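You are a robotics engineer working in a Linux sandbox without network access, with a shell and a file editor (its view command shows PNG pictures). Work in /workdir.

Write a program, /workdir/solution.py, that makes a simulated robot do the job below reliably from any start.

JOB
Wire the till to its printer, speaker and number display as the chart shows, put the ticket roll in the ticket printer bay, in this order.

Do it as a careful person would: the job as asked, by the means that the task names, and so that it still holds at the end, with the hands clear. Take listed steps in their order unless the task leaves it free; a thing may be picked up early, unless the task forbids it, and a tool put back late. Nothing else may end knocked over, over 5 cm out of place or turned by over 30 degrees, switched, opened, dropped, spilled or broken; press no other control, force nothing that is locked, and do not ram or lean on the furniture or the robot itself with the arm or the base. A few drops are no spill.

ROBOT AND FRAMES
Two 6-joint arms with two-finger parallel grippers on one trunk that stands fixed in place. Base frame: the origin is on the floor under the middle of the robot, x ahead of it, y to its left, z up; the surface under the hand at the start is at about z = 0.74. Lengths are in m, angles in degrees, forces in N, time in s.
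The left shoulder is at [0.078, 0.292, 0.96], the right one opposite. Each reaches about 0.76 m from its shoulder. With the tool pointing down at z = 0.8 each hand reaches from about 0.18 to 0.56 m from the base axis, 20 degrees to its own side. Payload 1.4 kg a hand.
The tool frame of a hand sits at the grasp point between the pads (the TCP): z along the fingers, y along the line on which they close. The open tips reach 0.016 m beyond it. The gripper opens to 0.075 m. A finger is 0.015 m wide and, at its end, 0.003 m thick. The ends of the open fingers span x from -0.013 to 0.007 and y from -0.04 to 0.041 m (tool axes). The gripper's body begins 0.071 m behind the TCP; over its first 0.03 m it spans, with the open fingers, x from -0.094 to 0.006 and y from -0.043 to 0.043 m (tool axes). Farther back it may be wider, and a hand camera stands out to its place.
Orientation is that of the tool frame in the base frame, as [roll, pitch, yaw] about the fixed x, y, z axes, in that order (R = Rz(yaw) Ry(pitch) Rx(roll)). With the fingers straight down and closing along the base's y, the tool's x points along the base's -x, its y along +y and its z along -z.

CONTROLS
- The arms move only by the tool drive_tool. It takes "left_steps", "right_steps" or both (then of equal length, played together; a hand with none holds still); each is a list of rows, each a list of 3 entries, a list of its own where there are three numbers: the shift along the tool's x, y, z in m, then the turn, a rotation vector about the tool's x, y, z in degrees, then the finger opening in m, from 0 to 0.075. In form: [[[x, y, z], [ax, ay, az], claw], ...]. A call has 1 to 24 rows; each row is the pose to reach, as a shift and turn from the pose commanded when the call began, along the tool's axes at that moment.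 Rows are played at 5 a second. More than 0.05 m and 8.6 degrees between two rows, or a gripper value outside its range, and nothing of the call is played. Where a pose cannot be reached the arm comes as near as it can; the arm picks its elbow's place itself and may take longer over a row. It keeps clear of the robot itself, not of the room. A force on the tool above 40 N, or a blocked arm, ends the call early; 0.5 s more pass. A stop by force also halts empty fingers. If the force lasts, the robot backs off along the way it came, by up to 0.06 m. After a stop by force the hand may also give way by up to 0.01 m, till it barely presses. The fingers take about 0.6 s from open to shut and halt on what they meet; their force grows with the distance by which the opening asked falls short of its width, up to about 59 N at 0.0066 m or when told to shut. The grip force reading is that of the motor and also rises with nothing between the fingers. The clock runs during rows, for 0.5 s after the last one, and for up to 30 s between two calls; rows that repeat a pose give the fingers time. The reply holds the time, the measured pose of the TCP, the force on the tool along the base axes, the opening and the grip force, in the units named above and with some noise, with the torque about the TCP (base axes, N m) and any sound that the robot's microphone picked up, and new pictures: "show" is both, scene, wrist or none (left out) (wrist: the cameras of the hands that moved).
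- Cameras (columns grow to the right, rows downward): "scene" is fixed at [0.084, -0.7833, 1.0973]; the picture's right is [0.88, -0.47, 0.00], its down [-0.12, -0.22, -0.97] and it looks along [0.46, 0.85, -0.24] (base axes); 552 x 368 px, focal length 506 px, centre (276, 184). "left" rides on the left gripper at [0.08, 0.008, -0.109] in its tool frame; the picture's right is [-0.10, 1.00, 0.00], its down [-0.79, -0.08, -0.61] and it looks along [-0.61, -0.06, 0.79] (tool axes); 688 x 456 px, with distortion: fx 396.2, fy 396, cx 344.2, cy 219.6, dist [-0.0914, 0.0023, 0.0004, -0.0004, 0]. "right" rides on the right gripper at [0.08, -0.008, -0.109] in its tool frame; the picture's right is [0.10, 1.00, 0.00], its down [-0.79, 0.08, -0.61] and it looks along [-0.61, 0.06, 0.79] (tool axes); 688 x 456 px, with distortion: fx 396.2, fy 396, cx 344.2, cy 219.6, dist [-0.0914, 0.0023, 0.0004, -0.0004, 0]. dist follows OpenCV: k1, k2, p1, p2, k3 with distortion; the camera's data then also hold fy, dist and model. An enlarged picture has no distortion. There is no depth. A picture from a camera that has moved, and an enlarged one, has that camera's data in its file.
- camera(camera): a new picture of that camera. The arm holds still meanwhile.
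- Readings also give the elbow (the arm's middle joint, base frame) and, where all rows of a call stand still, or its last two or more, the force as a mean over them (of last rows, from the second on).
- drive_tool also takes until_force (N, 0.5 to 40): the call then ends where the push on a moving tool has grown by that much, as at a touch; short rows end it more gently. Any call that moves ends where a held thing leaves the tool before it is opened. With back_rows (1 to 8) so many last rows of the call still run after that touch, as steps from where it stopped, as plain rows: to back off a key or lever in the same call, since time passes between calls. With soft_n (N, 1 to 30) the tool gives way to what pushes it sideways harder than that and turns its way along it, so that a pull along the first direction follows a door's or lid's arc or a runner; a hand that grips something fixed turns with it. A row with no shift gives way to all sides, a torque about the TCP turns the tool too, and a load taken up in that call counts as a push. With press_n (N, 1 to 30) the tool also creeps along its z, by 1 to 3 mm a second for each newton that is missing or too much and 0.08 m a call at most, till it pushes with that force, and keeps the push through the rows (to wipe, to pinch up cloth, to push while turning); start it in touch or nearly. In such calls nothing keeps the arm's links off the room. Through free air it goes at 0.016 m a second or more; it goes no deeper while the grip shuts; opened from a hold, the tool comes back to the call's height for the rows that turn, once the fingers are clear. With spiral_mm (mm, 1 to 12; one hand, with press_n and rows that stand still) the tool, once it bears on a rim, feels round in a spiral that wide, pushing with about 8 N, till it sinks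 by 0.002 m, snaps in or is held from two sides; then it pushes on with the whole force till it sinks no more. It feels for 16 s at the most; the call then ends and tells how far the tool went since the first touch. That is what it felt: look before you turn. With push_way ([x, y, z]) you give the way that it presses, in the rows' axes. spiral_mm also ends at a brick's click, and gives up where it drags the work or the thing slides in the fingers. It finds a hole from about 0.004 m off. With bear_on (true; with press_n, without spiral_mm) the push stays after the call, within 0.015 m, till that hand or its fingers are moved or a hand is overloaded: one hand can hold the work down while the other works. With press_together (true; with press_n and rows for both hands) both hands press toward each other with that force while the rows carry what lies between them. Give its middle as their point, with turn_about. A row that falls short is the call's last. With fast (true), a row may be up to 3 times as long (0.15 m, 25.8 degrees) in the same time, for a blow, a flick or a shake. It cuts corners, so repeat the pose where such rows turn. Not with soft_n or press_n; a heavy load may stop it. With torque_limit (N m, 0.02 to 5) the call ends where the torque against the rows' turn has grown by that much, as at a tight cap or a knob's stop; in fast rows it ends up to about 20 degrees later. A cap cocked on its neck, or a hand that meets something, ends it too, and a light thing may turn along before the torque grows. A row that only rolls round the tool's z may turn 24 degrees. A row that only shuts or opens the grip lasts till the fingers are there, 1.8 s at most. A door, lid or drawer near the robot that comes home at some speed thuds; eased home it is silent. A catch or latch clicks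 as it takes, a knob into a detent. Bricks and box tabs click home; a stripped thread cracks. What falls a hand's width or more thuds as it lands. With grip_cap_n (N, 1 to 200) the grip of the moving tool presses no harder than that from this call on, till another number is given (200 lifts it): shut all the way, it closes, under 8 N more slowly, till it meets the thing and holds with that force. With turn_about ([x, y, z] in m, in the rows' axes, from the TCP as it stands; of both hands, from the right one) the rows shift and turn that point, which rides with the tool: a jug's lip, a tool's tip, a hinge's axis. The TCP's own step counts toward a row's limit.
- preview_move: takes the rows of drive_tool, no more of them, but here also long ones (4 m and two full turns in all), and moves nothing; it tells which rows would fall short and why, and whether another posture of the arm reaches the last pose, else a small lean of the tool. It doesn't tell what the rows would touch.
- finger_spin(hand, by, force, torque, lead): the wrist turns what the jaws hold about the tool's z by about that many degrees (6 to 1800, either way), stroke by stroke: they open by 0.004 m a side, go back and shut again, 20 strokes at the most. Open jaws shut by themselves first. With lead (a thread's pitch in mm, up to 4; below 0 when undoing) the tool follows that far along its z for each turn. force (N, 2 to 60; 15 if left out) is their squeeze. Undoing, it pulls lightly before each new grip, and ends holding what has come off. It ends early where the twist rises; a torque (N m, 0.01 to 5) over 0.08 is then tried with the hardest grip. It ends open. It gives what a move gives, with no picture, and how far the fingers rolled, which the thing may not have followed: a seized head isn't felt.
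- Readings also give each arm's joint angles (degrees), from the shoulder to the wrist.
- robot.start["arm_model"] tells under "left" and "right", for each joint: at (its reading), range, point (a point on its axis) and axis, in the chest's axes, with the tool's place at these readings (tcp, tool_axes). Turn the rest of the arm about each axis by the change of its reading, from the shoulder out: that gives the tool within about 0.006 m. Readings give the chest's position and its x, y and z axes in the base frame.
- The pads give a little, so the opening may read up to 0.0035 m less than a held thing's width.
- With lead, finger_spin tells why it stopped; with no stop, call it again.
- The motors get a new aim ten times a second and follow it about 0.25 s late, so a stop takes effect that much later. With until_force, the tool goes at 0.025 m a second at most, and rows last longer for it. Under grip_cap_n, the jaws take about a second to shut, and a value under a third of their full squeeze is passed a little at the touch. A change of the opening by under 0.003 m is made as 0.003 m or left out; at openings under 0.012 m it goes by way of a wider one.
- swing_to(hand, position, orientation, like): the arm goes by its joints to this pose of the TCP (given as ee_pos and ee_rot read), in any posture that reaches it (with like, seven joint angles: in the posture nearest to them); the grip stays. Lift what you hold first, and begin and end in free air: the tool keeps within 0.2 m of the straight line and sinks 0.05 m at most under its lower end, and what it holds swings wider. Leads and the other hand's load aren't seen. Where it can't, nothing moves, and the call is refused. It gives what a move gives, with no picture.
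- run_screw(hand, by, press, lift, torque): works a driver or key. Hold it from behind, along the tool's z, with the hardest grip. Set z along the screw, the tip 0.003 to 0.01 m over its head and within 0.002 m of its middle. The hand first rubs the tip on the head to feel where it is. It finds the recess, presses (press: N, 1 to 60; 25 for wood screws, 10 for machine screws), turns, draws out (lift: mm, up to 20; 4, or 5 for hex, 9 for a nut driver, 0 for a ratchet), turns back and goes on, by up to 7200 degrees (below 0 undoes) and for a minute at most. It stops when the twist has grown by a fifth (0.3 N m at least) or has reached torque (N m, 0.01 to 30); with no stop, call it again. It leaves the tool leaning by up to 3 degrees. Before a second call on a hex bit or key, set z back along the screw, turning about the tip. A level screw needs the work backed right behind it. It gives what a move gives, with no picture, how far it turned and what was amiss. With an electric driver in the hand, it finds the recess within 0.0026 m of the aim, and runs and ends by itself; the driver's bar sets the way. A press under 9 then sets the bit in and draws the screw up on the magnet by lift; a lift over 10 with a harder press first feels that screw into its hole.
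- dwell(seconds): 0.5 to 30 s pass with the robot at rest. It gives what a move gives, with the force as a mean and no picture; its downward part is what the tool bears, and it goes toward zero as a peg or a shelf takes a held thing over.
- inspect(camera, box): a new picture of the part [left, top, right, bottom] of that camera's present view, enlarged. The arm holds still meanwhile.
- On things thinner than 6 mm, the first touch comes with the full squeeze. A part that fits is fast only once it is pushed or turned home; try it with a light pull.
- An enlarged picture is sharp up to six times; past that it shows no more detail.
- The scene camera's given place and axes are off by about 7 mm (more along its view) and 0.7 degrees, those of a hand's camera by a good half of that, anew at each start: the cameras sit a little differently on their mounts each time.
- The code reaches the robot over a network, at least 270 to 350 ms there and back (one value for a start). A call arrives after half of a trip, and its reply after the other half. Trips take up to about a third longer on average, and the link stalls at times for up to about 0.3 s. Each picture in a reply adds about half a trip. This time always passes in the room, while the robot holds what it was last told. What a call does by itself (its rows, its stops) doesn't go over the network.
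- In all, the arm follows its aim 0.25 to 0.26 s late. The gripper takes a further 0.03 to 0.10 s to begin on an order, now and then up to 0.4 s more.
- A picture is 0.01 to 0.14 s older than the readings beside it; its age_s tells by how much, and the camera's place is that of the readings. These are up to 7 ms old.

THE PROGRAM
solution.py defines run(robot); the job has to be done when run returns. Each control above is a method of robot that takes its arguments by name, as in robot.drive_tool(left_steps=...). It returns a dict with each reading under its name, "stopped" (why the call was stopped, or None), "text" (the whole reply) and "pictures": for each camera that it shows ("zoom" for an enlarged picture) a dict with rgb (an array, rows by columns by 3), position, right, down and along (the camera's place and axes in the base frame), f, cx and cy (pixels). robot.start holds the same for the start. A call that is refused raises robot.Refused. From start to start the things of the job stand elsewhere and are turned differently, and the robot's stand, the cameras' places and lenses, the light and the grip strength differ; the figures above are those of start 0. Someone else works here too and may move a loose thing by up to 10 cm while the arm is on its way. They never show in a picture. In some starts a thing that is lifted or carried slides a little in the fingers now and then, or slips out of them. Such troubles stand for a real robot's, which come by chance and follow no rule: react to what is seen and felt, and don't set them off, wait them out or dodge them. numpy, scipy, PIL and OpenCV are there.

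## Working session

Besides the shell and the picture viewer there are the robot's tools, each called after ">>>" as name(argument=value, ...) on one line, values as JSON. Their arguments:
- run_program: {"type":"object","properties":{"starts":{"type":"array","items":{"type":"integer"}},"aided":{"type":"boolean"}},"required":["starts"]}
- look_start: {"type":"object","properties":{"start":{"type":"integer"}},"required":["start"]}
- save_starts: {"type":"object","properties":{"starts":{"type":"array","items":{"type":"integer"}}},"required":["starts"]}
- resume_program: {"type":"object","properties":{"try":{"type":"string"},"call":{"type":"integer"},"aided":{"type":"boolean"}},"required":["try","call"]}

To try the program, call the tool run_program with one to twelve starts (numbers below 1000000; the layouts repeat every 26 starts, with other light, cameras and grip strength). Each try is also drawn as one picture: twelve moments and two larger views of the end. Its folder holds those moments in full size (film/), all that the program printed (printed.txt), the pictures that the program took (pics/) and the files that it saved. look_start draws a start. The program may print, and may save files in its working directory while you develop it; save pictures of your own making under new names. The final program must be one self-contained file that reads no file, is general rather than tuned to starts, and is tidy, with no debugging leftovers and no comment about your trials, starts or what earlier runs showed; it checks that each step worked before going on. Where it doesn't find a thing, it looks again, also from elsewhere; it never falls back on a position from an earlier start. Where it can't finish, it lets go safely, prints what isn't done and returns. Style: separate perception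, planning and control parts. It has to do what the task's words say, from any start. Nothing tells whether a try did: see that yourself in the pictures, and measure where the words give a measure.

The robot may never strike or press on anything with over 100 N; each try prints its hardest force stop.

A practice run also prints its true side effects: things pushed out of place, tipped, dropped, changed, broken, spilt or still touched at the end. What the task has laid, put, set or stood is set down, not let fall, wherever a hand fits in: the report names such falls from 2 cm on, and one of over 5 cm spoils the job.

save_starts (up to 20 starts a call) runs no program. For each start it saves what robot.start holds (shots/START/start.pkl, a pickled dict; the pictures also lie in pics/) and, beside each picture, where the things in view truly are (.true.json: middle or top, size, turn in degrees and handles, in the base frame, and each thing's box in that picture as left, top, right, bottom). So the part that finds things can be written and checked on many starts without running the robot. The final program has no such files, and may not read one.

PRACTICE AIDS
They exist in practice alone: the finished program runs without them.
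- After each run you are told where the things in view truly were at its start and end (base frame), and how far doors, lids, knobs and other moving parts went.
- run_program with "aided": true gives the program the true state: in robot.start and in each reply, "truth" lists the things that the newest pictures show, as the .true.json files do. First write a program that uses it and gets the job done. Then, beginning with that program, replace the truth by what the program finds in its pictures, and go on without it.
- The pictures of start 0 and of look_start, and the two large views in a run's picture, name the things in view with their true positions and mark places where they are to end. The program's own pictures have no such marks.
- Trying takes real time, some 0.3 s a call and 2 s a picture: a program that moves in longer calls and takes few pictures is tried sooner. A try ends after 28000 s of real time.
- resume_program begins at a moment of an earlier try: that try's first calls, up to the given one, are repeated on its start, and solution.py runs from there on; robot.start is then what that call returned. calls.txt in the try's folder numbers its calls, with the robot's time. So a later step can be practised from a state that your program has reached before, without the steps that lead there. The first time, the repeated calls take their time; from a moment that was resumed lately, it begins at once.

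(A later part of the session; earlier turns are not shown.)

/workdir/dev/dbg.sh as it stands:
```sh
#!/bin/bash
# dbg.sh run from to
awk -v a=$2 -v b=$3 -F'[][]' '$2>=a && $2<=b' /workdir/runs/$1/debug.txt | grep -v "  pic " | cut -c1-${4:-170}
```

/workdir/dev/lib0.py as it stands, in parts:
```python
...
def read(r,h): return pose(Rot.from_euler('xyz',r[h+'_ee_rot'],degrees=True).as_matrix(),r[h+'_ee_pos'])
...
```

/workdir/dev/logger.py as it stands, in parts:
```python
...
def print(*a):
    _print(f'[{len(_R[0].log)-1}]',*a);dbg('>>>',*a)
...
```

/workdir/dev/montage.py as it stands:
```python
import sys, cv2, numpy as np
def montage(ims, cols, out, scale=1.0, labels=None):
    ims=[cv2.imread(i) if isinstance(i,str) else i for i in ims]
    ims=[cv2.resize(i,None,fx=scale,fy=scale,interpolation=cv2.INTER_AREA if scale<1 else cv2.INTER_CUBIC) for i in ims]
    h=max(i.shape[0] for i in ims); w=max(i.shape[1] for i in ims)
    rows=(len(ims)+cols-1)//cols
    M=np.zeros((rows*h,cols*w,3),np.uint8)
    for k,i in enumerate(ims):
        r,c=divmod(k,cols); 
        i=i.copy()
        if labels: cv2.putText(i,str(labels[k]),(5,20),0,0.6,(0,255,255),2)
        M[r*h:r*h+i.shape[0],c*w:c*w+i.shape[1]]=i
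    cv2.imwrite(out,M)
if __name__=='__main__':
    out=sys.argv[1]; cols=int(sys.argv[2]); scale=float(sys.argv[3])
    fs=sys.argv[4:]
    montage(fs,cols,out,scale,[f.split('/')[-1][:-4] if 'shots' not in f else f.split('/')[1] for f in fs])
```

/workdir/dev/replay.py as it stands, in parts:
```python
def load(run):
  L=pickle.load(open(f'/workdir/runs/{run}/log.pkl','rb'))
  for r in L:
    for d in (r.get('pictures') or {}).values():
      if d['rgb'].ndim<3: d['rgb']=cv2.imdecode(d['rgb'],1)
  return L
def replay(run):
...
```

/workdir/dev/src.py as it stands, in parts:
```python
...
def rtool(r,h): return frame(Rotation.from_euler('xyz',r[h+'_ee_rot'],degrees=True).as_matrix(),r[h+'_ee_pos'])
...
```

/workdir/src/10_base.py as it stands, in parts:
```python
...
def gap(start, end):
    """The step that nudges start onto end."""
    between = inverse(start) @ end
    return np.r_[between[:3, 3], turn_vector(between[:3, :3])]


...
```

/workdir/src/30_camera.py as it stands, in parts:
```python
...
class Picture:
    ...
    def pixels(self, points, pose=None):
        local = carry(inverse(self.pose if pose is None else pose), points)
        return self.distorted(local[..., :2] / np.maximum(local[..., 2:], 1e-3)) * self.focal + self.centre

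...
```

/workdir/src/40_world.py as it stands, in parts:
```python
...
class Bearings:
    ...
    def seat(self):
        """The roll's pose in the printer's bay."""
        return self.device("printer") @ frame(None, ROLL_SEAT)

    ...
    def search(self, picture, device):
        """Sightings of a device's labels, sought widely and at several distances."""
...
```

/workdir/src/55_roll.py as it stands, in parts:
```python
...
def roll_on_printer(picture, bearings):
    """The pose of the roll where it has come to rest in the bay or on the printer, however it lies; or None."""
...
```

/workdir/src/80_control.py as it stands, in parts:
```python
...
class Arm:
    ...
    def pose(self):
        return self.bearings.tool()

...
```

View /workdir/dev/m0.png

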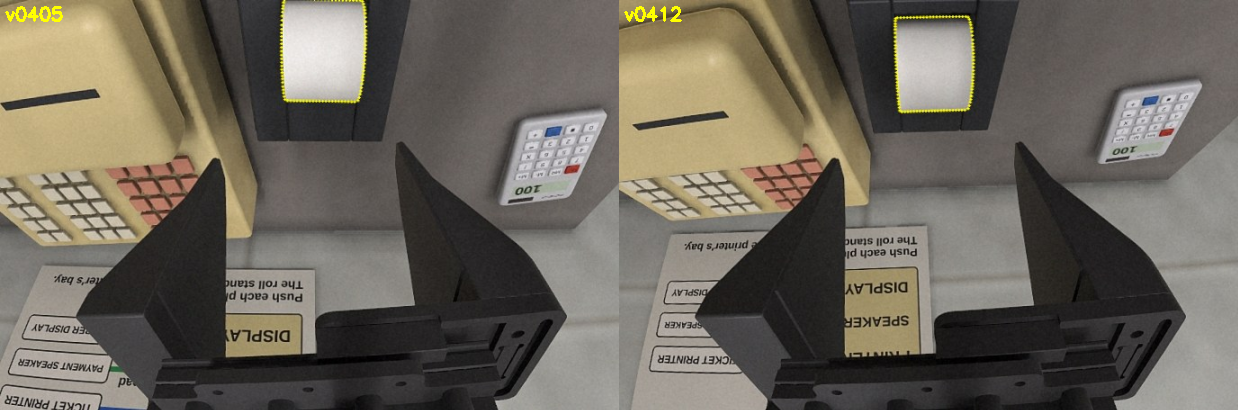

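```bash
cd /workdir; cat dev/replay.py dev/src.py; cat dev/t_roll4.py | head -40; grep -n "def views" -A32 src/70_planning.py; grep -h "roll_on_printer (" runs/0{28,29,30,31,32}*/debug.txt | sed 's/.*array(\(\[[^]]*\]\)).*/\1/' | python -c "
import sys,numpy as np
np.set_printoptions(suppress=True,precision=1)
A=np.array([eval(l) for l in sys.stdin]);print(len(A),np.median(A,0),A.std(0));print(A[np.argsort(-np.linalg.norm(A,axis=1))[:12]])"
```

```text
def load(run):
  L=pickle.load(open(f'/workdir/runs/{run}/log.pkl','rb'))
  for r in L:
    for d in (r.get('pictures') or {}).values():
      if d['rgb'].ndim<3: d['rgb']=cv2.imdecode(d['rgb'],1)
  return L
def replay(run):
  L=load(run)
  kin={h:Kinematics(L[0],h) for h in HANDS}
  pics=[Picture(L[0]['pictures'][c]) for c in ('scene','left','right')]
  row=find_row(pics); B={h:Bearings(kin[h],row) for h in HANDS}
  for i,r in enumerate(L):
    if 'left_ee_pos' in r:
      for h in HANDS: B[h].note_reading(rtool(r,h),np.radians(r[h+'_joint angles'])[kin[h].moving])
      last=r
    for c,d in r.get('pictures',{}).items():
      if c=='scene' or (c=='zoom' and r.get('tag')=='side'): continue
      h=c if c!='zoom' else min(HANDS,key=lambda h:np.linalg.norm(np.subtract(last[h+'_ee_pos'],d['position'])))
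      P=Picture(d)
      B[h].learn_from(B['left' if h=='right' else 'right'])
      seen=P.marks=B[h].observe(P,last[h+'_width'])
      yield i,r,c,h,P,B,seen
def bgr(P): return np.ascontiguousarray(P.rgb[...,::-1].astype(np.uint8))
def dots(im,px,col=(0,255,255),r=1):
    for p in px: cv2.circle(im,(int(round(p[0]*16)),int(round(p[1]*16))),int(r*16),col,-1,cv2.LINE_AA,4)
def draw_plug(im,P,lead,pose,col=(0,255,255),r=1):
    pts,_=plug_outline(lead,carry(inverse(pose),P.pose[:3,3]))
    dots(im,P.pixels(carry(pose,pts)),col,r)
    dots(im,P.pixels(carry(pose,[[lead.tip,0,0]])),(255,0,255),2*r)
def dump(W):
  for k,v in W.part.items():
    if k=='play' or (k in DEVICES and k not in W.found): continue
    sc=U if k=='mount' else (np.array([MM,MM,DEG]) if k in DEVICES else DEG)
    print('  ',k,W.state[v]/sc,np.sqrt(np.diag(W.covariance))[v]/sc)
import os
os.environ['OMP_NUM_THREADS']='1';os.environ['OPENBLAS_NUM_THREADS']='1'
import glob,sys,pickle,time,json
sys.path.insert(0,'/workdir/dev')
from montage import montage
for _f in sorted(glob.glob('/workdir/src/*.py')): exec(compile(open(_f).read(),_f,'exec'))
np.set_printoptions(suppress=True,linewidth=200,precision=2)
U=np.array([MM]*3+[DEG]*3)
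def rtool(r,h): return frame(Rotation.from_euler('xyz',r[h+'_ee_rot'],degrees=True).as_matrix(),r[h+'_ee_pos'])
def truths(s):
    L={}
    for ss in (s%26,s%26+26):
      if ss<40:
       for c in ['scene','left','right']:
        for t in json.load(open(f'/workdir/shots/{ss}/pics/000_{c}.true.json'))['things']: L[(t['name'],str(t.get('centre')))]=t
    return list(L.values())
exec(open('/workdir/dev/replay.py').read())
exec(open('/workdir/dev/src.py').read())
import re
_fo=fit_outline;sh=[]
def fit_outline(*a,**k):
  r=_fo(*a,**k);sh.append(r[1]);return r
for run in ['015_start22','015_start11']:
  D={int(m[1]):m for m in re.finditer(r'\[(\d+)\]   roll near \(([-\d.]+),([-\d.]+),([-\d.]+),h([-\d.]+)\)',open(f'/workdir/runs/{run}/debug.txt').read())}
  for i,r,c,h,P,B,seen in replay(run):
    if i in D and i<50:
      x,y,z,hd=[float(v) for v in D[i].groups()[1:]]
      p=level_frame(x*MM,y*MM,hd*DEG,z*MM)
      for d in [(0,0),(.004,-.003),(.03,.03),(-.07,.05)]:
        sh.clear();q=roll_near(P,B[h],r['left_width'],shifted(p,(*d,0)))
        print(run,i,d,np.round(sh,2),None if q is None else gap(p,q)/U)
150:    def views(self, target, distance, headings=()):
151-        """Poses that show a point in the part of the picture that the fingers leave free."""
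152-        row = heading_of(self.bearings.device("till"))
153-        for tilt, heading in itertools.product((10, -8, 25, -22, 38), (*headings, row, self.azimuth(target))):
154-            axes = tool_axes(heading, tilt * DEG)
155-            pose = frame(axes, target - axes @ (CAMERA_AT + distance * FREE_SIGHT))
156-            if self.hand_room(pose, OPEN) > 0.02 and self.reaches(pose) \
157-                    and not self.bearings.hides(carry(pose, CAMERA_AT), target):
158-                yield pose
159-
160-    def face_views(self, port, back, height, tilt, side=0.0):
161-        """Poses that show a socket's label between the open fingers."""
162-        foot = self.bearings.socket(port) @ frame(None, (0, side, 0))
163-        foot[2, 3] = TABLE_Z
164-        for more, swing, nearer in itertools.product((0, 18 * DEG), (0, 25, -25, 45, -45), (0, 0.03)):
165-            pose = foot @ frame(turn(UP * swing * DEG)) @ frame(tool_axes(0, tilt + more), (nearer - back, 0, height))
166-            if self.hand_room(pose, OPEN) > 0.012 and self.reaches(pose):
167-                yield pose
168-
169-    def plugging_tilts(self, port):
170-        """The tilts with which the hand can bring a plug right home in the port, the handiest first."""
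171-        socket = self.bearings.socket(port)
172-        for tilt in np.array([44, 40, 36, 48, 52]) * DEG:
173-            home = socket @ plug_grip(tilt)
174-            if self.hand_room(home, port.lead.width) > 8 * MM and self.reaches(home) \
175-                    and self.reaches(shifted(home, -0.035 * socket[:3, 0])):
176-                yield tilt
177-
178-    def can_grasp(self, pose):
179-        return (self.hand_room(pose, PLUG_OPENING) > 8 * MM and self.reaches(pose)
180-                and self.reaches(shifted(pose, HOVER * UP)))
181-
182-    def can_take_roll(self, pose):
115 [-3.5  0.7  3.3] [2.3 1.7 1.9]
[[12.1 -4.9 18.4]
 [-6.2  2.   5.4]
 [-5.8  0.9  5.9]
 [-6.2  1.3  4.8]
 [-5.9 -0.4  5.3]
 [-5.  -4.5  4.2]
 [-6.1 -0.   4.9]
 [-5.6 -0.4  5.2]
 [-6.5 -1.3  3.5]
 [-5.3 -2.   4.7]
 [-6.  -1.6  3.8]
 [-5.5  1.8  4.4]]
```

```bash
cd /workdir; cat > dev/t_88.py <<'E'
exec(open('/workdir/dev/src.py').read())
_fo=fit_outline;sh=[]
def fit_outline(*a,**k):
  r=_fo(*a,**k);sh.append(r);return r
for i,r,c,h,P,B,seen in replay('032_start88'):
    if i in (405,412) :
        sh.clear();q=roll_on_printer(P,B[h]);print(i,h,P.pose[:3,3],B[h].seat()[:3,3],P.pixels(B[h].seat()[:3,3]))
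        for p,s in sh: print('   ',gap(B[h].seat(),p)/U,round(s,3))
E
python dev/t_88.py; dev/dbg.sh 032_start88 340 405 200; grep -n "FREE_SIGHT" src/*
```

```text
405 left [0.41 0.15 1.06] [0.52 0.16 0.85] [367.72  19.71]
    [12.43 -5.45 18.23 -0.93 -0.   -0.03] 1.0
    [ 0.86 -2.69 13.81  4.6  -0.    1.41] 0.419
    [12.45 -5.45 18.2  -0.93  0.   -0.02] 1.0
    [12.45 -5.44 18.2  -0.92  0.   -0.02] 1.0
    [ 12.45  -5.45  18.2    0.01   1.47 179.98] 1.0
    [ 12.45  -5.44  18.2    0.01   1.44 179.98] 1.0
    [ 11.33  -7.71   9.54  -0.63   1.53 -83.59] 0.281
    [  4.63  -9.19  16.9    8.1   -5.56 -84.34] 0.224
    [ 7.98 -4.76 23.78 -0.69 -0.12  0.01] 0.716
    [ 4.94 -0.31 27.62  6.75  1.16  6.09] 0.5
    [   7.98   -4.76   23.78    0.19   -1.09 -179.99] 0.716
    [   4.95   -0.31   27.61   -1.76   10.25 -173.6 ] 0.5
412 left [0.35 0.15 1.03] [0.52 0.16 0.85] [349.72  72.93]
    [-2.64 -1.33  2.23 -0.01 -0.    0.12] 1.0
    [-2.65 -1.33  2.24 -0.01 -0.    0.12] 1.0
    [  3.13  -3.13  -0.15  42.16 -51.86 -88.89] 0.339
    [ -9.8   -6.37  14.83  36.5  -47.89 -87.3 ] 0.519
    [-16.39   5.53  22.06  44.29 -34.35 -79.24] 0.606
    [-12.38   5.28  17.52  45.58 -35.69 -78.47] 0.602
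    [-2.65 -1.33  2.24 -0.02  0.    0.12] 1.0
    [ 5.71  2.65 12.69  5.34 -0.02  6.71] 0.573
    [  -2.65   -1.33    2.24   -0.     -0.02 -179.88] 1.0
    [   5.71    2.65   12.69    0.03    8.09 -173.11] 0.573
    [-25.96   5.76  23.78  23.71 -32.   -87.75] 0.529
    [-18.25   5.31  13.48   8.68 -13.7  -91.43] 0.294
[342]   SEATED red 0.96 [ 1.1  0.2 -1.4] 
[345]   SEATED red 0.97 [ 1.5  0.3 -1.1] 
[350]   roll_on_table None [27. 28. 27. 16.] [([0.31, 0.407, 0.773], 13.0, 2)]
[350]   roll_on_printer None [] [([0.31, 0.407, 0.773], 13.0, 2)]
[353]   roll_on_table ('(286,409,773.7,h103)', 'lean 0', array([-226.7,  249.2,  -75.3])) [94. 94. 38. 25.] [([0.31, 0.407, 0.773], 13.0, 2)]
[354] ROLL PICK (286,409,773.7,h103) lean 0 side tilt 20
[357]   roll near (285,409,774.3,h103) [ 0.7  1.6  0.7  0.9  0.  -0.3] [97.1 97.1] [([0.31, 0.407, 0.773], 13.0, 2)]
[359]   roll near (284,411,774.1,h103) [ 1.3 -0.  -0.3  0.6 -0.   0.3] [95.1 96.1] [([0.31, 0.407, 0.773], 13.0, 2)]
[361]   roll near (284,410,773.9,h103) [-0.5  0.1 -0.2  0.9  0.   0.2] [88.7 87.7] [([0.31, 0.407, 0.773], 13.0, 2)]
[366]   bay True [-0.6 -1.4 -1.   0.1  0.1 -0.1]
[366]   held roll [-0.4 -0.   0. ] 2 0.97 (514,252,886.6,h-180) [([0.533, 0.252, 0.887], -89.0, 5)]
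[369]   bay True [ 0.3 -0.3 -0.7  0.   0.1 -0.1]
[369]   held roll [-0.1  0.  -0. ] 2 0.99 (515,159,885.7,h179) [([0.534, 0.159, 0.885], -90.0, 5)]
[369]   roll at [-1.1 -0.7 36.7] held [ 1.2 -0.  20.6] w 0.0436 f [-4.1, 1.6, -1.6] tilt 25
[370]   roll at [-1.6  0.  11.2] held [ 1.2 -0.  20.6] w 0.0436 f [1.0, -0.3, 0.0] tilt 25
[371]   roll at [-0.4  0.3 -0.3] held [ 1.2 -0.  20.6] w 0.0436 f [2.5, -1.1, 4.7] tilt 25
[376]   roll_on_table None [] [([0.534, 0.159, 0.849], -90.0, 8)]
[376]   roll_on_printer ('(518,160,856.0,h1)', 'lean 0', array([ 1.9, -0.3,  7. ])) [99. 99. 99. 99. 99. 99. 42. 47. 47. 45. 99. 56.] [([0.534, 0.159, 0.849], -90.0, 8)]
[381]   SEATED blue 0.99 [-0.   0.2  0.5] 
[386]   SEATED blue 1.00 [ 1.2 -0.2 -1.3] 
[391]   SEATED green 0.94 [-0.6  0.2  0. ] 
[394]   SEATED green 0.94 [ 0.5  0.3 -1.4] 
[397]   SEATED red 0.99 [ 1.2  0.2 -1.5] 
[400]   SEATED red 1.00 [ 1.2  0.3 -0.9] 
[405]   roll_on_table None [] [([0.534, 0.159, 0.849], -90.0, 8)]
[405]   roll_on_printer ('(528,156,867.4,h0)', 'lean 0', array([12.1, -4.9, 18.4])) [100. 100. 100. 100. 100. 100.  23.  29.  66.  36.  66.  36.] [([0.534, 0.159, 0.849], -90.0, 8)]
src/20_models.py:179:FREE_SIGHT = np.array([-np.sin(19 * DEG), 0.0, np.cos(19 * DEG)])
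src/70_planning.py:155:            pose = frame(axes, target - axes @ (CAMERA_AT + distance * FREE_SIGHT))
```

```bash
cd /workdir; awk -F'[][]' '$2>=398 && $2<=413' runs/032_start88/debug.txt | cut -c1-150; cat > dev/t_88b.py <<'E'
exec(open('/workdir/dev/src.py').read())
L=load('032_start88')
for i in range(400,414):
    r=L[i];print(i,r['call'][0],r.get('left_ee_pos'),r.get('left_ee_rot'),r.get('left_joint angles'),len(r['call'][1].get('left_steps',[])),[ (c,d.get('age_s')) for c,d in r['pictures'].items()],[l for l in r['text'].split('\n') if not l.startswith(('left_','right_','chest','time'))][:3])
    if 'left_steps' in r['call'][1]: print('      ',np.round(r['call'][1]['left_steps'][-1][0],3),np.round(r['call'][1]['left_steps'][-1][1],1))
E
python dev/t_88b.py | cut -c1-330; sed -n 1,291p src/40_world.py
```

```text
[400]   pic r {'display': 9} 0.2s
[400]   SEATED red 1.00 [ 1.2  0.3 -0.9] 
[405]   pic l {} 0.1s
[405]   roll_on_table None [] [([0.534, 0.159, 0.849], -90.0, 8)]
[405]   roll_on_printer ('(528,156,867.4,h0)', 'lean 0', array([12.1, -4.9, 18.4])) [100. 100. 100. 100. 100. 100.  23.  29.  66.  36.  66.  36.] [([0
[406] ROLL PICK (528,156,867.4,h0) lean 0 side tilt 20
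[409]   pic l {} 0.2s
[409]   roll near (511,152,868.0,h-10) [-16.6  -3.4   0.7  -8.7   0.  -10.6] [39.2 25.5] [([0.534, 0.159, 0.849], -90.0, 8)]
[409] >>> Trying again, as the roll is not before the fingers.
[412]   pic l {} 0.2s
[412]   roll_on_table None [] [([0.534, 0.159, 0.849], -90.0, 8)]
[412]   roll_on_printer ('(513,160,851.4,h0)', 'lean 0', array([-2.9, -0.9,  2.4])) [100. 100.  56.  54.  57.  60. 100.  55. 100.  55.  53.  32.] [([0
400 drive_tool [0.3355, 0.4285, 0.9949] [-179.8, 21.1, -155.1] [-25.1, -3.0, 0.0, 104.2, 57.7, 89.8, -0.1] 0 [('right', 0.12)] ["right joints allow a turn about the tool's z of: [140.0, -100.0]"]
401 preview_move None None None 0 [] ['every row is in reach']
402 drive_tool [0.3355, 0.4285, 0.9949] [-179.8, 21.1, -155.0] [-25.1, -3.0, 0.0, 104.1, 57.7, 89.8, -0.1] 0 [] ["right joints allow a turn about the tool's z of: [120.0, -130.0]"]
403 preview_move None None None 8 [] ['every row is in reach']
       [-0.04 -0.33  0.03] [ 8.1  6.  17.6]
404 drive_tool [0.5307, 0.144, 0.9856] [-175.4, 19.1, -173.0] [17.5, 49.4, 0.0, 32.4, 78.9, 93.5, 23.1] 9 [] ["left joints allow a turn about the tool's z of: [140.0, -90.0]"]
       [-0.04 -0.33  0.03] [ 8.   6.2 17.6]
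405 drive_tool [0.5383, 0.1418, 0.9842] [-174.7, 20.5, -172.8] [17.5, 49.7, 0.0, 32.4, 77.0, 93.5, 23.1] 1 [('left', 0.113)] ["left joints allow a turn about the tool's z of: [140.0, -90.0]"]
       [0. 0. 0.] [0. 0. 0.]
406 preview_move None None None 4 [] ['every row is in reach']
       [-0.01 -0.    0.09] [  1.5 -10.2   5.7]
407 preview_move None None None 2 [] ['every row is in reach']
       [-0.   -0.    0.04] [  1.6 -10.1   5.7]
408 drive_tool [0.5244, 0.1481, 0.9421] [-177.6, 24.7, -178.6] [18.6, 36.2, 0.0, 66.2, 53.4, 96.0, 18.2] 4 [] ["left joints allow a turn about the tool's z of: [140.0, -100.0]"]
       [-0.   -0.    0.04] [  1.6 -10.1   5.7]
409 drive_tool [0.5264, 0.1472, 0.9455] [-177.5, 25.3, -178.9] [18.6, 36.2, 0.0, 65.7, 53.4, 96.0, 17.9] 1 [('left', 0.128)] ["left joints allow a turn about the tool's z of: [140.0, -100.0]"]
       [0. 0. 0.] [0. 0. 0.]
410 preview_move None None None 2 [] ['every row is in reach']
       [ 0.02 -0.01 -0.04] [-2.  -4.9 -5.5]
411 drive_tool [0.4913, 0.1418, 0.9724] [-177.0, 29.5, -172.9] [21.8, 24.7, 0.0, 78.1, 49.5, 101.1, 25.4] 3 [] ["left joints allow a turn about the tool's z of: [150.0, -90.0]"]
       [ 0.02 -0.01 -0.04] [-2.  -4.9 -5.4]
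412 drive_tool [0.4913, 0.1418, 0.9724] [-177.0, 29.5, -172.9] [21.8, 24.7, 0.0, 78.1, 49.5, 101.1, 25.4] 1 [('left', 0.118)] ["left joints allow a turn about the tool's z of: [150.0, -90.0]"]
       [0. 0. 0.] [0. 0. 0.]
413 preview_move None None None 8 [] ['every row is in reach']
       [ 0.09  0.3  -0.1 ] [-10.4   8.6 -16.2]


# ======================================================================================
# Perception: where the devices and the hands truly are
# ======================================================================================

def match_fingertip(picture, tool, side, opening, reach):
    """Seeks a finger's end against a lighter ground; gives its tip in the tool frame and its pixel."""
    corners = finger_end(side, opening)
    outline = picture.pixels(carry(tool, corners))
    tip = corners[:4].mean(axis=0)
    expected = picture.pixels(carry(tool, tip))
    scale = picture.focal[0] * MM / np.linalg.norm(tip - CAMERA_AT)
    low, size = np.round(expected - np.array([8, 4]) * scale), np.round(np.array([16, 13]) * scale).astype(int)
    model = np.ones(size[::-1] * 4, np.float32)
    hull = cv2.convexHull(np.round((((outline - low) + 0.5) * 4 - 0.5) * 16).astype(np.int32))
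    cv2.fillConvexPoly(model, hull, 0.0, shift=4)
    model = cv2.GaussianBlur(cv2.resize(model, tuple(size.tolist()), interpolation=cv2.INTER_AREA), (0, 0), 0.7)
    pad = int(reach * scale)
    grid = np.stack(np.meshgrid(*[np.arange(-pad, n + pad) for n in size]), axis=-1) + low
    found = peak(cv2.matchTemplate(picture.sample(picture.rgb.max(axis=2), grid), model, cv2.TM_CCOEFF_NORMED))
    if found is None or found[1] < 0.9:
        return None
    return tip, expected + found[0] - pad


def yellowness(picture):
    """How yellow each pixel is, with the colour cast taken out, and how bright against the whole picture."""
    rgb = cv2.GaussianBlur(picture.rgb, (0, 0), 1.5) + 1
    cast = np.median(rgb / rgb.mean(axis=2, keepdims=True), axis=(0, 1))
    rgb = rgb / cast
    brightness = rgb.max(axis=2)
    return (rgb[..., :2].min(axis=2) - rgb[..., 2]) / (brightness + 10), brightness / np.median(brightness)


def find_row(pictures):
    """Rough pose of the row of devices: where the cream, yellow and black boxes fit the colours best."""
    maps = []
    for picture in pictures:
        yellow, bright = yellowness(picture)
        cream, gold, dark = (yellow > 0.13) & (yellow < 0.47), yellow >= 0.47, (bright < 0.62) & (yellow < 0.13)
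        grey = ~(cream | gold | dark)
        black = 0.5 * dark - 0.7 * grey
        looks = {"till": 1.0 * cream - grey, "speaker": 2.0 * gold - grey, "printer": black, "display": black}
        maps.append({d: cv2.GaussianBlur(m.astype(np.float32), (0, 0), 3) for d, m in looks.items()})
    inner = {}
    for device, boxes in SOLIDS.items():
        box = np.add(boxes[0], np.tile([0.012, -0.012], 3))
        counts = (4, 4, 2) if device == "till" else (2, 2, 3)
        lines = [np.linspace(box[2 * i], box[2 * i + 1], n) for i, n in enumerate(counts)]
        inner[device] = np.array(list(itertools.product(*lines))) + (0, ROW[device], 0)

    def best(xs, ys, headings):
        places = np.array([(x, y, 0) for x in xs for y in ys])
        results = []
        for heading in headings:
            score = np.zeros(len(places))
            for (picture, looks), device in itertools.product(zip(pictures, maps), DEVICES):
                points = places[:, None] + carry(level_frame(0, 0, heading), inner[device])
                pixels = picture.pixels(points)
                seen = picture.holds(pixels) & ((points - picture.pose[:3, 3]) @ picture.pose[:3, 2] > 0.05)
                score += (picture.sample(looks[device], pixels) * seen).sum(axis=1)
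            results.append((score.max(), *places[score.argmax(), :2], heading))
        return max(results)

    _, x, y, heading = best(np.arange(0.2, 0.8, 0.025), np.arange(-0.6, 0.6, 0.025), np.arange(-72, 73, 8) * DEG)
    near = np.linspace(-1, 1, 9)
    _, x, y, heading = best(x + 0.03 * near, y + 0.03 * near, heading + 10 * DEG * near)
    return level_frame(x, y, heading)


class Bearings:
    """One hand's estimate of where the devices stand, and of how it and its camera differ from their readings.

    An iterated Kalman filter over the devices' places, the joints' steady offsets, their play, which
    changes as the arm moves, and the error of the camera's mount. An offset of the first joint only
    turns all that this hand sees and does alike, so it is left at zero.
    """
    SPREADS = {"offset": np.array([0.01, 1.5, 1.5, 3.5, 1.5, 1.5]) * DEG,
               "play": np.array([0.28, 0.15, 0.15, 0.25, 0.25, 0.35]) * DEG,
               "mount": np.array([7 * MM, 5 * MM, 8 * MM, 0.5 * DEG, 0.5 * DEG, 0.5 * DEG]),
               **{device: np.array([0.03, 0.04, 8 * DEG]) for device in DEVICES}}

    def __init__(self, kinematics, row):
        self.kinematics, self.row = kinematics, row
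        ends = np.cumsum([len(s) for s in self.SPREADS.values()])
        self.part = {name: np.arange(end - len(s), end) for (name, s), end in zip(self.SPREADS.items(), ends)}
        self.state = np.zeros(ends[-1])
        self.covariance = np.diag(np.concatenate(list(self.SPREADS.values())) ** 2)
        self.joints = self.read = self.slip = None
        self.found, self.studied, self.tips_seen = set(), set(), set()
        for device in DEVICES:
            self.forget(device)

    def expect(self, device, pose):
        """Forgets what is known of a device, but for a rough place."""
        self.state[self.part[device]] = (*pose[:2, 3], heading_of(pose))
        self.blend(device, 0.0, self.SPREADS[device])
        self.found.discard(device)
        self.studied.discard(device)

    def forget(self, device):
        """Expects a device only in its rough place in the row, going by another one that has been found."""
        other = next((d for d in DEVICES[::-1] if d != device and d in self.found), None)
        row = self.row if other is None else self.device(other) @ frame(None, (0, -ROW[other], 0))
        self.expect(device, row @ frame(None, (0, ROW[device], 0)))

    def learn_from(self, other):
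        for device in other.found - self.found:
            self.expect(device, other.device(device))

    def blend(self, name, keep, spread):
        """Keeps a share of what is known about a part of the state and adds fresh uncertainty."""
        part, keep = self.part[name], np.broadcast_to(keep, len(spread))
        self.covariance[part] *= keep[:, None]
        self.covariance[:, part] *= keep
        self.covariance[part, part] += np.square(spread)

    def note_reading(self, read, joints):
        if self.joints is not None:
            keep = np.exp(-np.abs(joints - self.joints) / (0.5 * DEG))
            self.state[self.part["play"]] *= keep
            self.blend("play", keep, self.SPREADS["play"] * np.sqrt(1 - keep ** 2))
        self.read, self.joints = read, joints
        self.slip = read @ inverse(self.kinematics.chain(joints)[0])

    def device(self, name, state=None):
        return level_frame(*(self.state if state is None else state)[self.part[name]])

    def socket(self, port):
        """Frame at the mouth of a socket, x pointing into it."""
        area = FACES[port.device].sockets[port.lead.device]
        return self.device(port.device) @ frame(None, face_points(np.add(area[:2], area[2:]) / 2, SOCKET_PROUD))

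    def seat(self):
        """The roll's pose in the printer's bay."""
        return self.device("printer") @ frame(None, ROLL_SEAT)

    def clearance(self, points):
        """Distance of each point from the nearest device; negative inside one."""
        distances = []
        for device, boxes in SOLIDS.items():
            local = carry(inverse(self.device(device)), points)
            distances += [box_distance(local, box) for box in boxes]
        return np.min(distances, axis=0)

    def hides(self, eye, points):
        """Whether a device stands between the eye and each point."""
        return self.clearance(np.linspace(eye + 0 * points, points, 60)).min(axis=0) < 0

    def joint_errors(self, state=None):
        state = self.state if state is None else state
        return state[self.part["offset"]] + state[self.part["play"]]

    def tool(self, state=None):
        """Where the hand truly is."""
        return self.slip @ self.kinematics.chain(self.joints + self.joint_errors(state))[0]

    def mounted(self, on_tool, state=None):
        """Where a camera truly is that is said to sit thus on the tool."""
        state = self.state if state is None else state
        pivot = frame(None, CAMERA_AT)
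        return self.tool(state) @ nudged(pivot, state[self.part["mount"]]) @ inverse(pivot) @ on_tool

    def camera(self, picture, state=None):
        return self.mounted(inverse(self.read) @ picture.read_pose, state)

    def solve(self, picture, sightings, noise, start):
        """The state and covariance that best explain sightings (owner, point, pixel), and who agrees."""
        owners = np.array([s[0] for s in sightings])
        points, pixels = (np.array([s[i] for s in sightings]) for i in (1, 2))
        noise = np.where(owners == "tool", 2 * noise, noise)[:, None]
        active = np.concatenate([part for name, part in self.part.items() if name not in DEVICES or name in owners])
        state = start.copy()

        def misfit(values):
            trial = state.copy()
            trial[active] = values
            placed = np.empty_like(points)
            for owner in set(owners):
                pose = self.tool(trial) if owner == "tool" else self.device(owner, trial)
                placed[owners == owner] = carry(pose, points[owners == owner])
            return ((picture.pixels(placed, self.camera(picture, trial)) - pixels) / noise).ravel()

        prior = np.linalg.inv(self.covariance)
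        for tolerance in (100, 30, 10, 4, 2.5, 2.5):
            error, slope = jacobian(misfit, state[active])
            distance = np.linalg.norm(error.reshape(-1, 2), axis=1)
            weight = np.repeat(1 / (1 + (distance / tolerance) ** 2) ** 2, 2)
            information, pull = prior.copy(), prior @ (state - self.state)
            information[np.ix_(active, active)] += slope.T @ (slope * weight[:, None])
            pull[active] += slope.T @ (weight * error)
            state -= np.linalg.solve(information, pull)
        return state, np.linalg.inv(information), distance < 4

    def doubts(self, picture):
        """For each device, how far it may be from where this camera expects it."""
        def places(state):
            view = inverse(self.camera(picture, state))
            return np.concatenate([carry(view @ self.device(d, state), (0, 0, SOCKET_V * MM)) for d in DEVICES])

        slopes = np.split(jacobian(places, self.state)[1], len(DEVICES))
        return {d: np.sqrt(np.linalg.eigvalsh(s @ self.covariance @ s.T)[-1]) for d, s in zip(DEVICES, slopes)}

    def search(self, picture, device):
        """Sightings of a device's labels, sought widely and at several distances."""
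        best = []
        for depth, twist in itertools.product(np.arange(-0.06, 0.061, 0.02), (-8 * DEG, 0, 8 * DEG)):
            pose = nudged(self.device(device), (depth, 0, 0, 0, 0, twist))
            found = [match_area(picture, device, pose, area, 60, 0.6) for area in FACES[device].landmarks]
            found = [f for f in found if f and f[2] > 0.66]
            best = max(best, found, key=lambda group: sum(f[2] - 0.5 for f in group))
        return [(device, *f[:2]) for f in best]

    def sightings(self, picture, state, device, areas, reach, least_score, least_scale):
        pose = self.device(device, state)
        matches = [match_area(picture, device, pose, area, reach, least_scale) for area in areas]
        return [(device, *match[:2]) for match in matches if match and match[2] > least_score]

    def fingertips(self, picture, opening):
        if opening < OPEN - 0.5 * MM or not picture.lens.any():
            return []
        reaches = {side: 3 if side in self.tips_seen else 16 for side in (-1, 1)}
        tips = [match_fingertip(picture, self.tool(), side, OPEN, reach) for side, reach in reaches.items()]
        return [("tool", *tip) for tip in tips if tip]

    def observe(self, picture, opening):
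        """Takes in a picture of the hand's camera and sets its pose. Gives the marks that it confirmed."""
        self.blend("till", 1.0, np.array([0.3 * MM, 0.3 * MM, 0.05 * DEG]))
        state = self.state
        picture.pose = self.camera(picture)
        noise = 0.25 if picture.lens.any() else 0.4
        tips, doubts, rough = self.fingertips(picture, opening), self.doubts(picture), []
        for device in DEVICES:
            if doubts[device] < 6 * MM:
                rough += self.sightings(picture, state, device, FACES[device].landmarks, 16, 0.66, 0.6)
            elif picture.lens.any():
                rough += self.search(picture, device)
        sure = {device for device in DEVICES if doubts[device] < 2 * MM}
        if rough:
            state = self.solve(picture, tips + rough, 1.5 * picture.focal[0] / 400, state)[0]
        for reach, slack in ((3.4, 3), (1.6, 1)):
            picture.pose, seen = self.camera(picture, state), list(tips)
            for device in sure | {s[0] for s in rough}:
                letters = self.sightings(picture, state, device, FACES[device].letters, reach, 0.8, 1.1)
                if len(letters) >= 5 or device in sure:
                    seen += letters + self.sightings(picture, state, device, FACES[device].marks, reach, 0.8, 1.1)
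            if not seen:
                picture.pose = self.camera(picture)
                return []
            state, covariance, agree = self.solve(picture, seen, noise * slack, state)
        self.state, self.covariance = state, (covariance + covariance.T) / 2
        picture.pose = self.camera(picture)
        seen = [s for s, ok in zip(seen, agree) if ok]
        self.tips_seen |= {np.sign(s[1][1]) for s in seen if s[0] == "tool"}
        self.found |= {device for device in DEVICES if sum(s[0] == device for s in seen) >= 5}
        return [s for s in seen if s[0] != "tool"]

    def glimpse(self, picture, port, opening, reach):
        """Takes in what shows of a socket's label between the shut fingers. Tells whether it was made out."""
        device, pose, to_tool = port.device, self.device(port.device), inverse(self.tool())
        area = FACES[device].sockets[port.lead.device]
        places = (area[0] + area[2]) / 2 + np.arange(-20, 20, 0.5)
        rows = LABEL_V - 7, LABEL_V + 6.5
        free = [past_fingers(carry(to_tool @ pose, face_points(np.c_[places, np.full(len(places), v)])),
                             carry(to_tool, picture.pose[:3, 3]), opening, 0.7 * MM) for v in rows]
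        places = places[free[0] & free[1]]
        if len(places) < 10:
            return False
        match = match_glimpse(picture, device, pose, (places[0], rows[0], places[-1], rows[1]), reach)
        if match is None or match[2] < 0.85:
            return False
        self.state, self.covariance, _ = self.solve(picture, [(device, *match[:2])], 0.5, self.state)
        picture.pose = self.camera(picture)
        return True

    def read_bay(self, picture):
        """Takes in the word on the floor of the printer's bay. Tells whether it was made out."""
        self.blend("printer", 1.0, np.array([2 * MM, 2 * MM, 0.5 * DEG]))
        state = self.state
        for areas, reach in ((FACES["bay"].landmarks, 14), (FACES["bay"].letters, 2.5)):
            picture.pose, floor = self.camera(picture, state), self.device("printer", state) @ BAY_FLOOR
            matches = [match_area(picture, "bay", floor, area, reach) for area in areas]
            seen = [("printer", carry(BAY_FLOOR, match[0]), match[1]) for match in matches if match and match[2] > 0.7]
            if 2 * len(seen) <= len(areas):
                picture.pose = self.camera(picture)
                return False
            state, covariance, _ = self.solve(picture, seen, 0.4, state)
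        self.state, self.covariance = state, (covariance + covariance.T) / 2
        picture.pose = self.camera(picture)
        return True
```

```bash
cd /workdir; cat > dev/t_still.py <<'E'
exec(open('/workdir/dev/src.py').read())
A=[]
for f in sorted(glob.glob('/workdir/runs/03[12]_*/log.pkl')):
    L=pickle.load(open(f,'rb'));prev=L[0]
    for i,r in enumerate(L[1:],1):
        if 'left_ee_pos' not in r: continue
        if r['call'][0]=='drive_tool' and r['call'][1].get('show'):
            h='left' if 'left_steps' in r['call'][1] else 'right'
            g=gap(rtool(prev,h),rtool(r,h))/U
            A.append((np.linalg.norm(g[:3]),np.linalg.norm(g[3:]),f.split('/')[-2],i))
        prev=r
B=np.array([a[:2] for a in A]);print(len(B),np.percentile(B,[50,75,90,95,99,100],axis=0))
for a in sorted(A,key=lambda a:-a[0])[:15]: print(a)
E
python dev/t_still.py
```

```text
1565 [[0.1  0.  ]
 [0.14 0.07]
 [0.33 0.1 ]
 [0.57 0.14]
 [1.48 0.27]
 [8.03 1.55]]
(np.float64(8.034923770640368), np.float64(1.547618884717778), '032_start88', 405)
(np.float64(4.045985664828696), np.float64(0.6966751602775904), '032_start88', 409)
(np.float64(2.929163703175422), np.float64(0.22360677504515153), '032_start88', 376)
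(np.float64(2.7440845468024646), np.float64(0.3236972218891369), '032_start92', 259)
(np.float64(2.533771891863988), np.float64(0.3162277298936281), '031_start74', 101)
(np.float64(2.3000000000000105), np.float64(0.09999999999999332), '031_start76', 361)
(np.float64(2.202271554554494), np.float64(0.41231051330800317), '032_start90', 11)
(np.float64(2.0712315177208804), np.float64(0.31622772989364145), '032_start90', 375)
(np.float64(2.0024984394500462), np.float64(0.21977447209114595), '031_start74', 14)
(np.float64(1.928730152198602), np.float64(0.3250447918615475), '032_start93', 389)
(np.float64(1.7117242768623964), np.float64(0.20356131336607675), '031_start78', 342)
(np.float64(1.691153452528749), np.float64(0.14142134726244926), '032_start86', 362)
(np.float64(1.5937377450509114), np.float64(0.09999999999999896), '032_start93', 152)
(np.float64(1.5811388300842804), np.float64(0.1414213472624301), '032_start91', 11)
(np.float64(1.5652475842499902), np.float64(0.32441675147181515), '032_start93', 360)
```

```bash
cd /workdir; cat > dev/t_enter2.py <<'E'
import re,glob,sys,numpy as np,pickle,collections
np.set_printoptions(suppress=True,precision=1,linewidth=200)
TIP={'blue':13,'green':14,'red':10}
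rows=[]
for pat in sys.argv[1:]:
 for f in sorted(glob.glob(f'/workdir/runs/{pat}*/debug.txt')):
  L=pickle.load(open(f.replace('debug.txt','log.pkl'),'rb'))
  lines=open(f).read().split('\n');goes=[]
  def plug(i,col,hand):
    T=[t for t in L[i].get('truth') or [] if t['name']==col+' plug']
    if not T: return None
    return min(T,key=lambda t:np.linalg.norm(np.subtract(t['centre'],L[i][hand+'_ee_pos'])))
  for i,l in enumerate(lines):
    m=re.search(r'\] PICK (\w+) the (\w+) lead into the (\w+)',l)
    if m: hand,col,dev=m.groups();goes=[]
    m=re.search(r'^\[(\d+)\]  PUSH 0 0N',l)
    if m: goes.append(int(m[1]))
    if 'snap' in l and goes:
        n=int(l[1:l.index(']')]);H=plug(n+3,col,hand)
        if H is None: continue
        a=np.radians(H['yaw']+90);x=np.array([np.cos(a),np.sin(a),0]);x*=np.sign(x[0]);R=np.array([x,[-x[1],x[0],0],[0,0,1]])
        for g in goes:
            P=[plug(g+k,col,hand) for k in range(3)]
            if any(p is None for p in P): continue
            rows.append((f.split('/')[-2],g,col,dev,g==goes[-1],np.concatenate([R@(np.subtract(p['centre'],H['centre']))*1000+(TIP[col],0,0) for p in P])))
        goes=[]
G=collections.defaultdict(list)
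for r in rows:
    if r[4]: G[r[2],r[3]].append(r[5])
for k in sorted(G): A=np.array(G[k]);print(k,len(A),A.mean(0),A.std(0))
for r in rows:
    if not r[4]: print(*r)
E
python dev/t_enter2.py 028 029 030 031 032
```

```text
('blue', 'printer') 59 [-1.6  0.   0.8  2.6 -0.   0.2  8.  -0.   0. ] [0.8 0.5 0.6 0.7 0.3 0.5 0.6 0.  0.2]
('blue', 'till') 59 [-2.4  0.   0.6  2.3  0.   0.2  7.6 -0.1 -0. ] [1.  0.8 0.7 0.8 0.5 0.7 0.6 0.5 0.1]
('green', 'speaker') 58 [-2.9 -0.   0.7  1.9  0.   0.8  7.8  0.   0.1] [0.8 0.8 0.8 0.8 0.6 0.7 0.9 0.  0.3]
('green', 'till') 57 [-3.5  0.   0.9  1.5  0.2  1.2  7.6  0.1  0. ] [1.  0.8 0.6 0.9 0.7 1.  0.9 0.4 0.2]
('red', 'display') 57 [-2.2 -0.1  0.4  2.1  0.   0.1  6.1  0.   0.1] [0.8 0.6 0.7 0.7 0.1 0.3 1.1 0.  0.3]
('red', 'till') 57 [-2.8 -0.   0.9  1.8 -0.   0.3  5.5  0.   0. ] [1.  0.8 0.8 0.6 0.6 0.7 0.6 0.4 0.2]
028_start43 96 blue printer False [-2.  0.  0.  1. -2.  1.  1. -1. -2.]
028_start51 39 blue printer False [-3.  1.  1.  1.  2.  0.  1.  2. -4.]
028_start51 51 blue printer False [ 0.  2.  2.  1.  2.  0.  1.  2. -2.]
029_start56 82 blue printer False [-2. -1.  1.  1. -2.  1.  1. -2. -1.]
029_start62 206 green till False [-5.1 -0.   0.   1.   0.4  4.   1.1  1.4  2. ]
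029_start62 216 green till False [-5.1 -0.   1.   1.1  1.4  1.   4.9 -0.1  0. ]
030_start65 124 blue till False [-4.   0.6  1.   0.1  2.5  1.   0.1  2.5  0. ]
030_start71 43 blue printer False [-2.  2.  1.  1.  2.  0.  1.  2. -3.]
031_start81 91 blue till False [-7.  -0.   2.   0.9  1.4  5.   3.   0.5  1. ]
031_start81 106 blue till False [-5.   0.1  1.   0.9  2.4  2.   0.9  2.4  0. ]
031_start84 86 blue till False [-3.  -0.4  1.   0.9 -1.6  2.   0.9 -1.6  0. ]
031_start84 183 green till False [-5.   1.7  2.   0.1  2.5  5.   0.1  2.5  5. ]
031_start84 195 green till False [-5.   0.7  1.   0.   1.5  5.   0.   1.5  5. ]
031_start84 205 green till False [-5.   0.7  2.   0.   0.5  5.   0.   0.5  5. ]
031_start84 213 green till False [-4.8  4.7  2.   0.2  5.5  5.   1.2  5.5  3. ]
032_start87 91 blue till False [-3.  -0.2  1.   0.9 -2.4  3.   0.9 -2.4  1. ]
032_start89 137 green speaker False [-3.  2.  1. -0.  2.  2. -0.  3. -2.]
```

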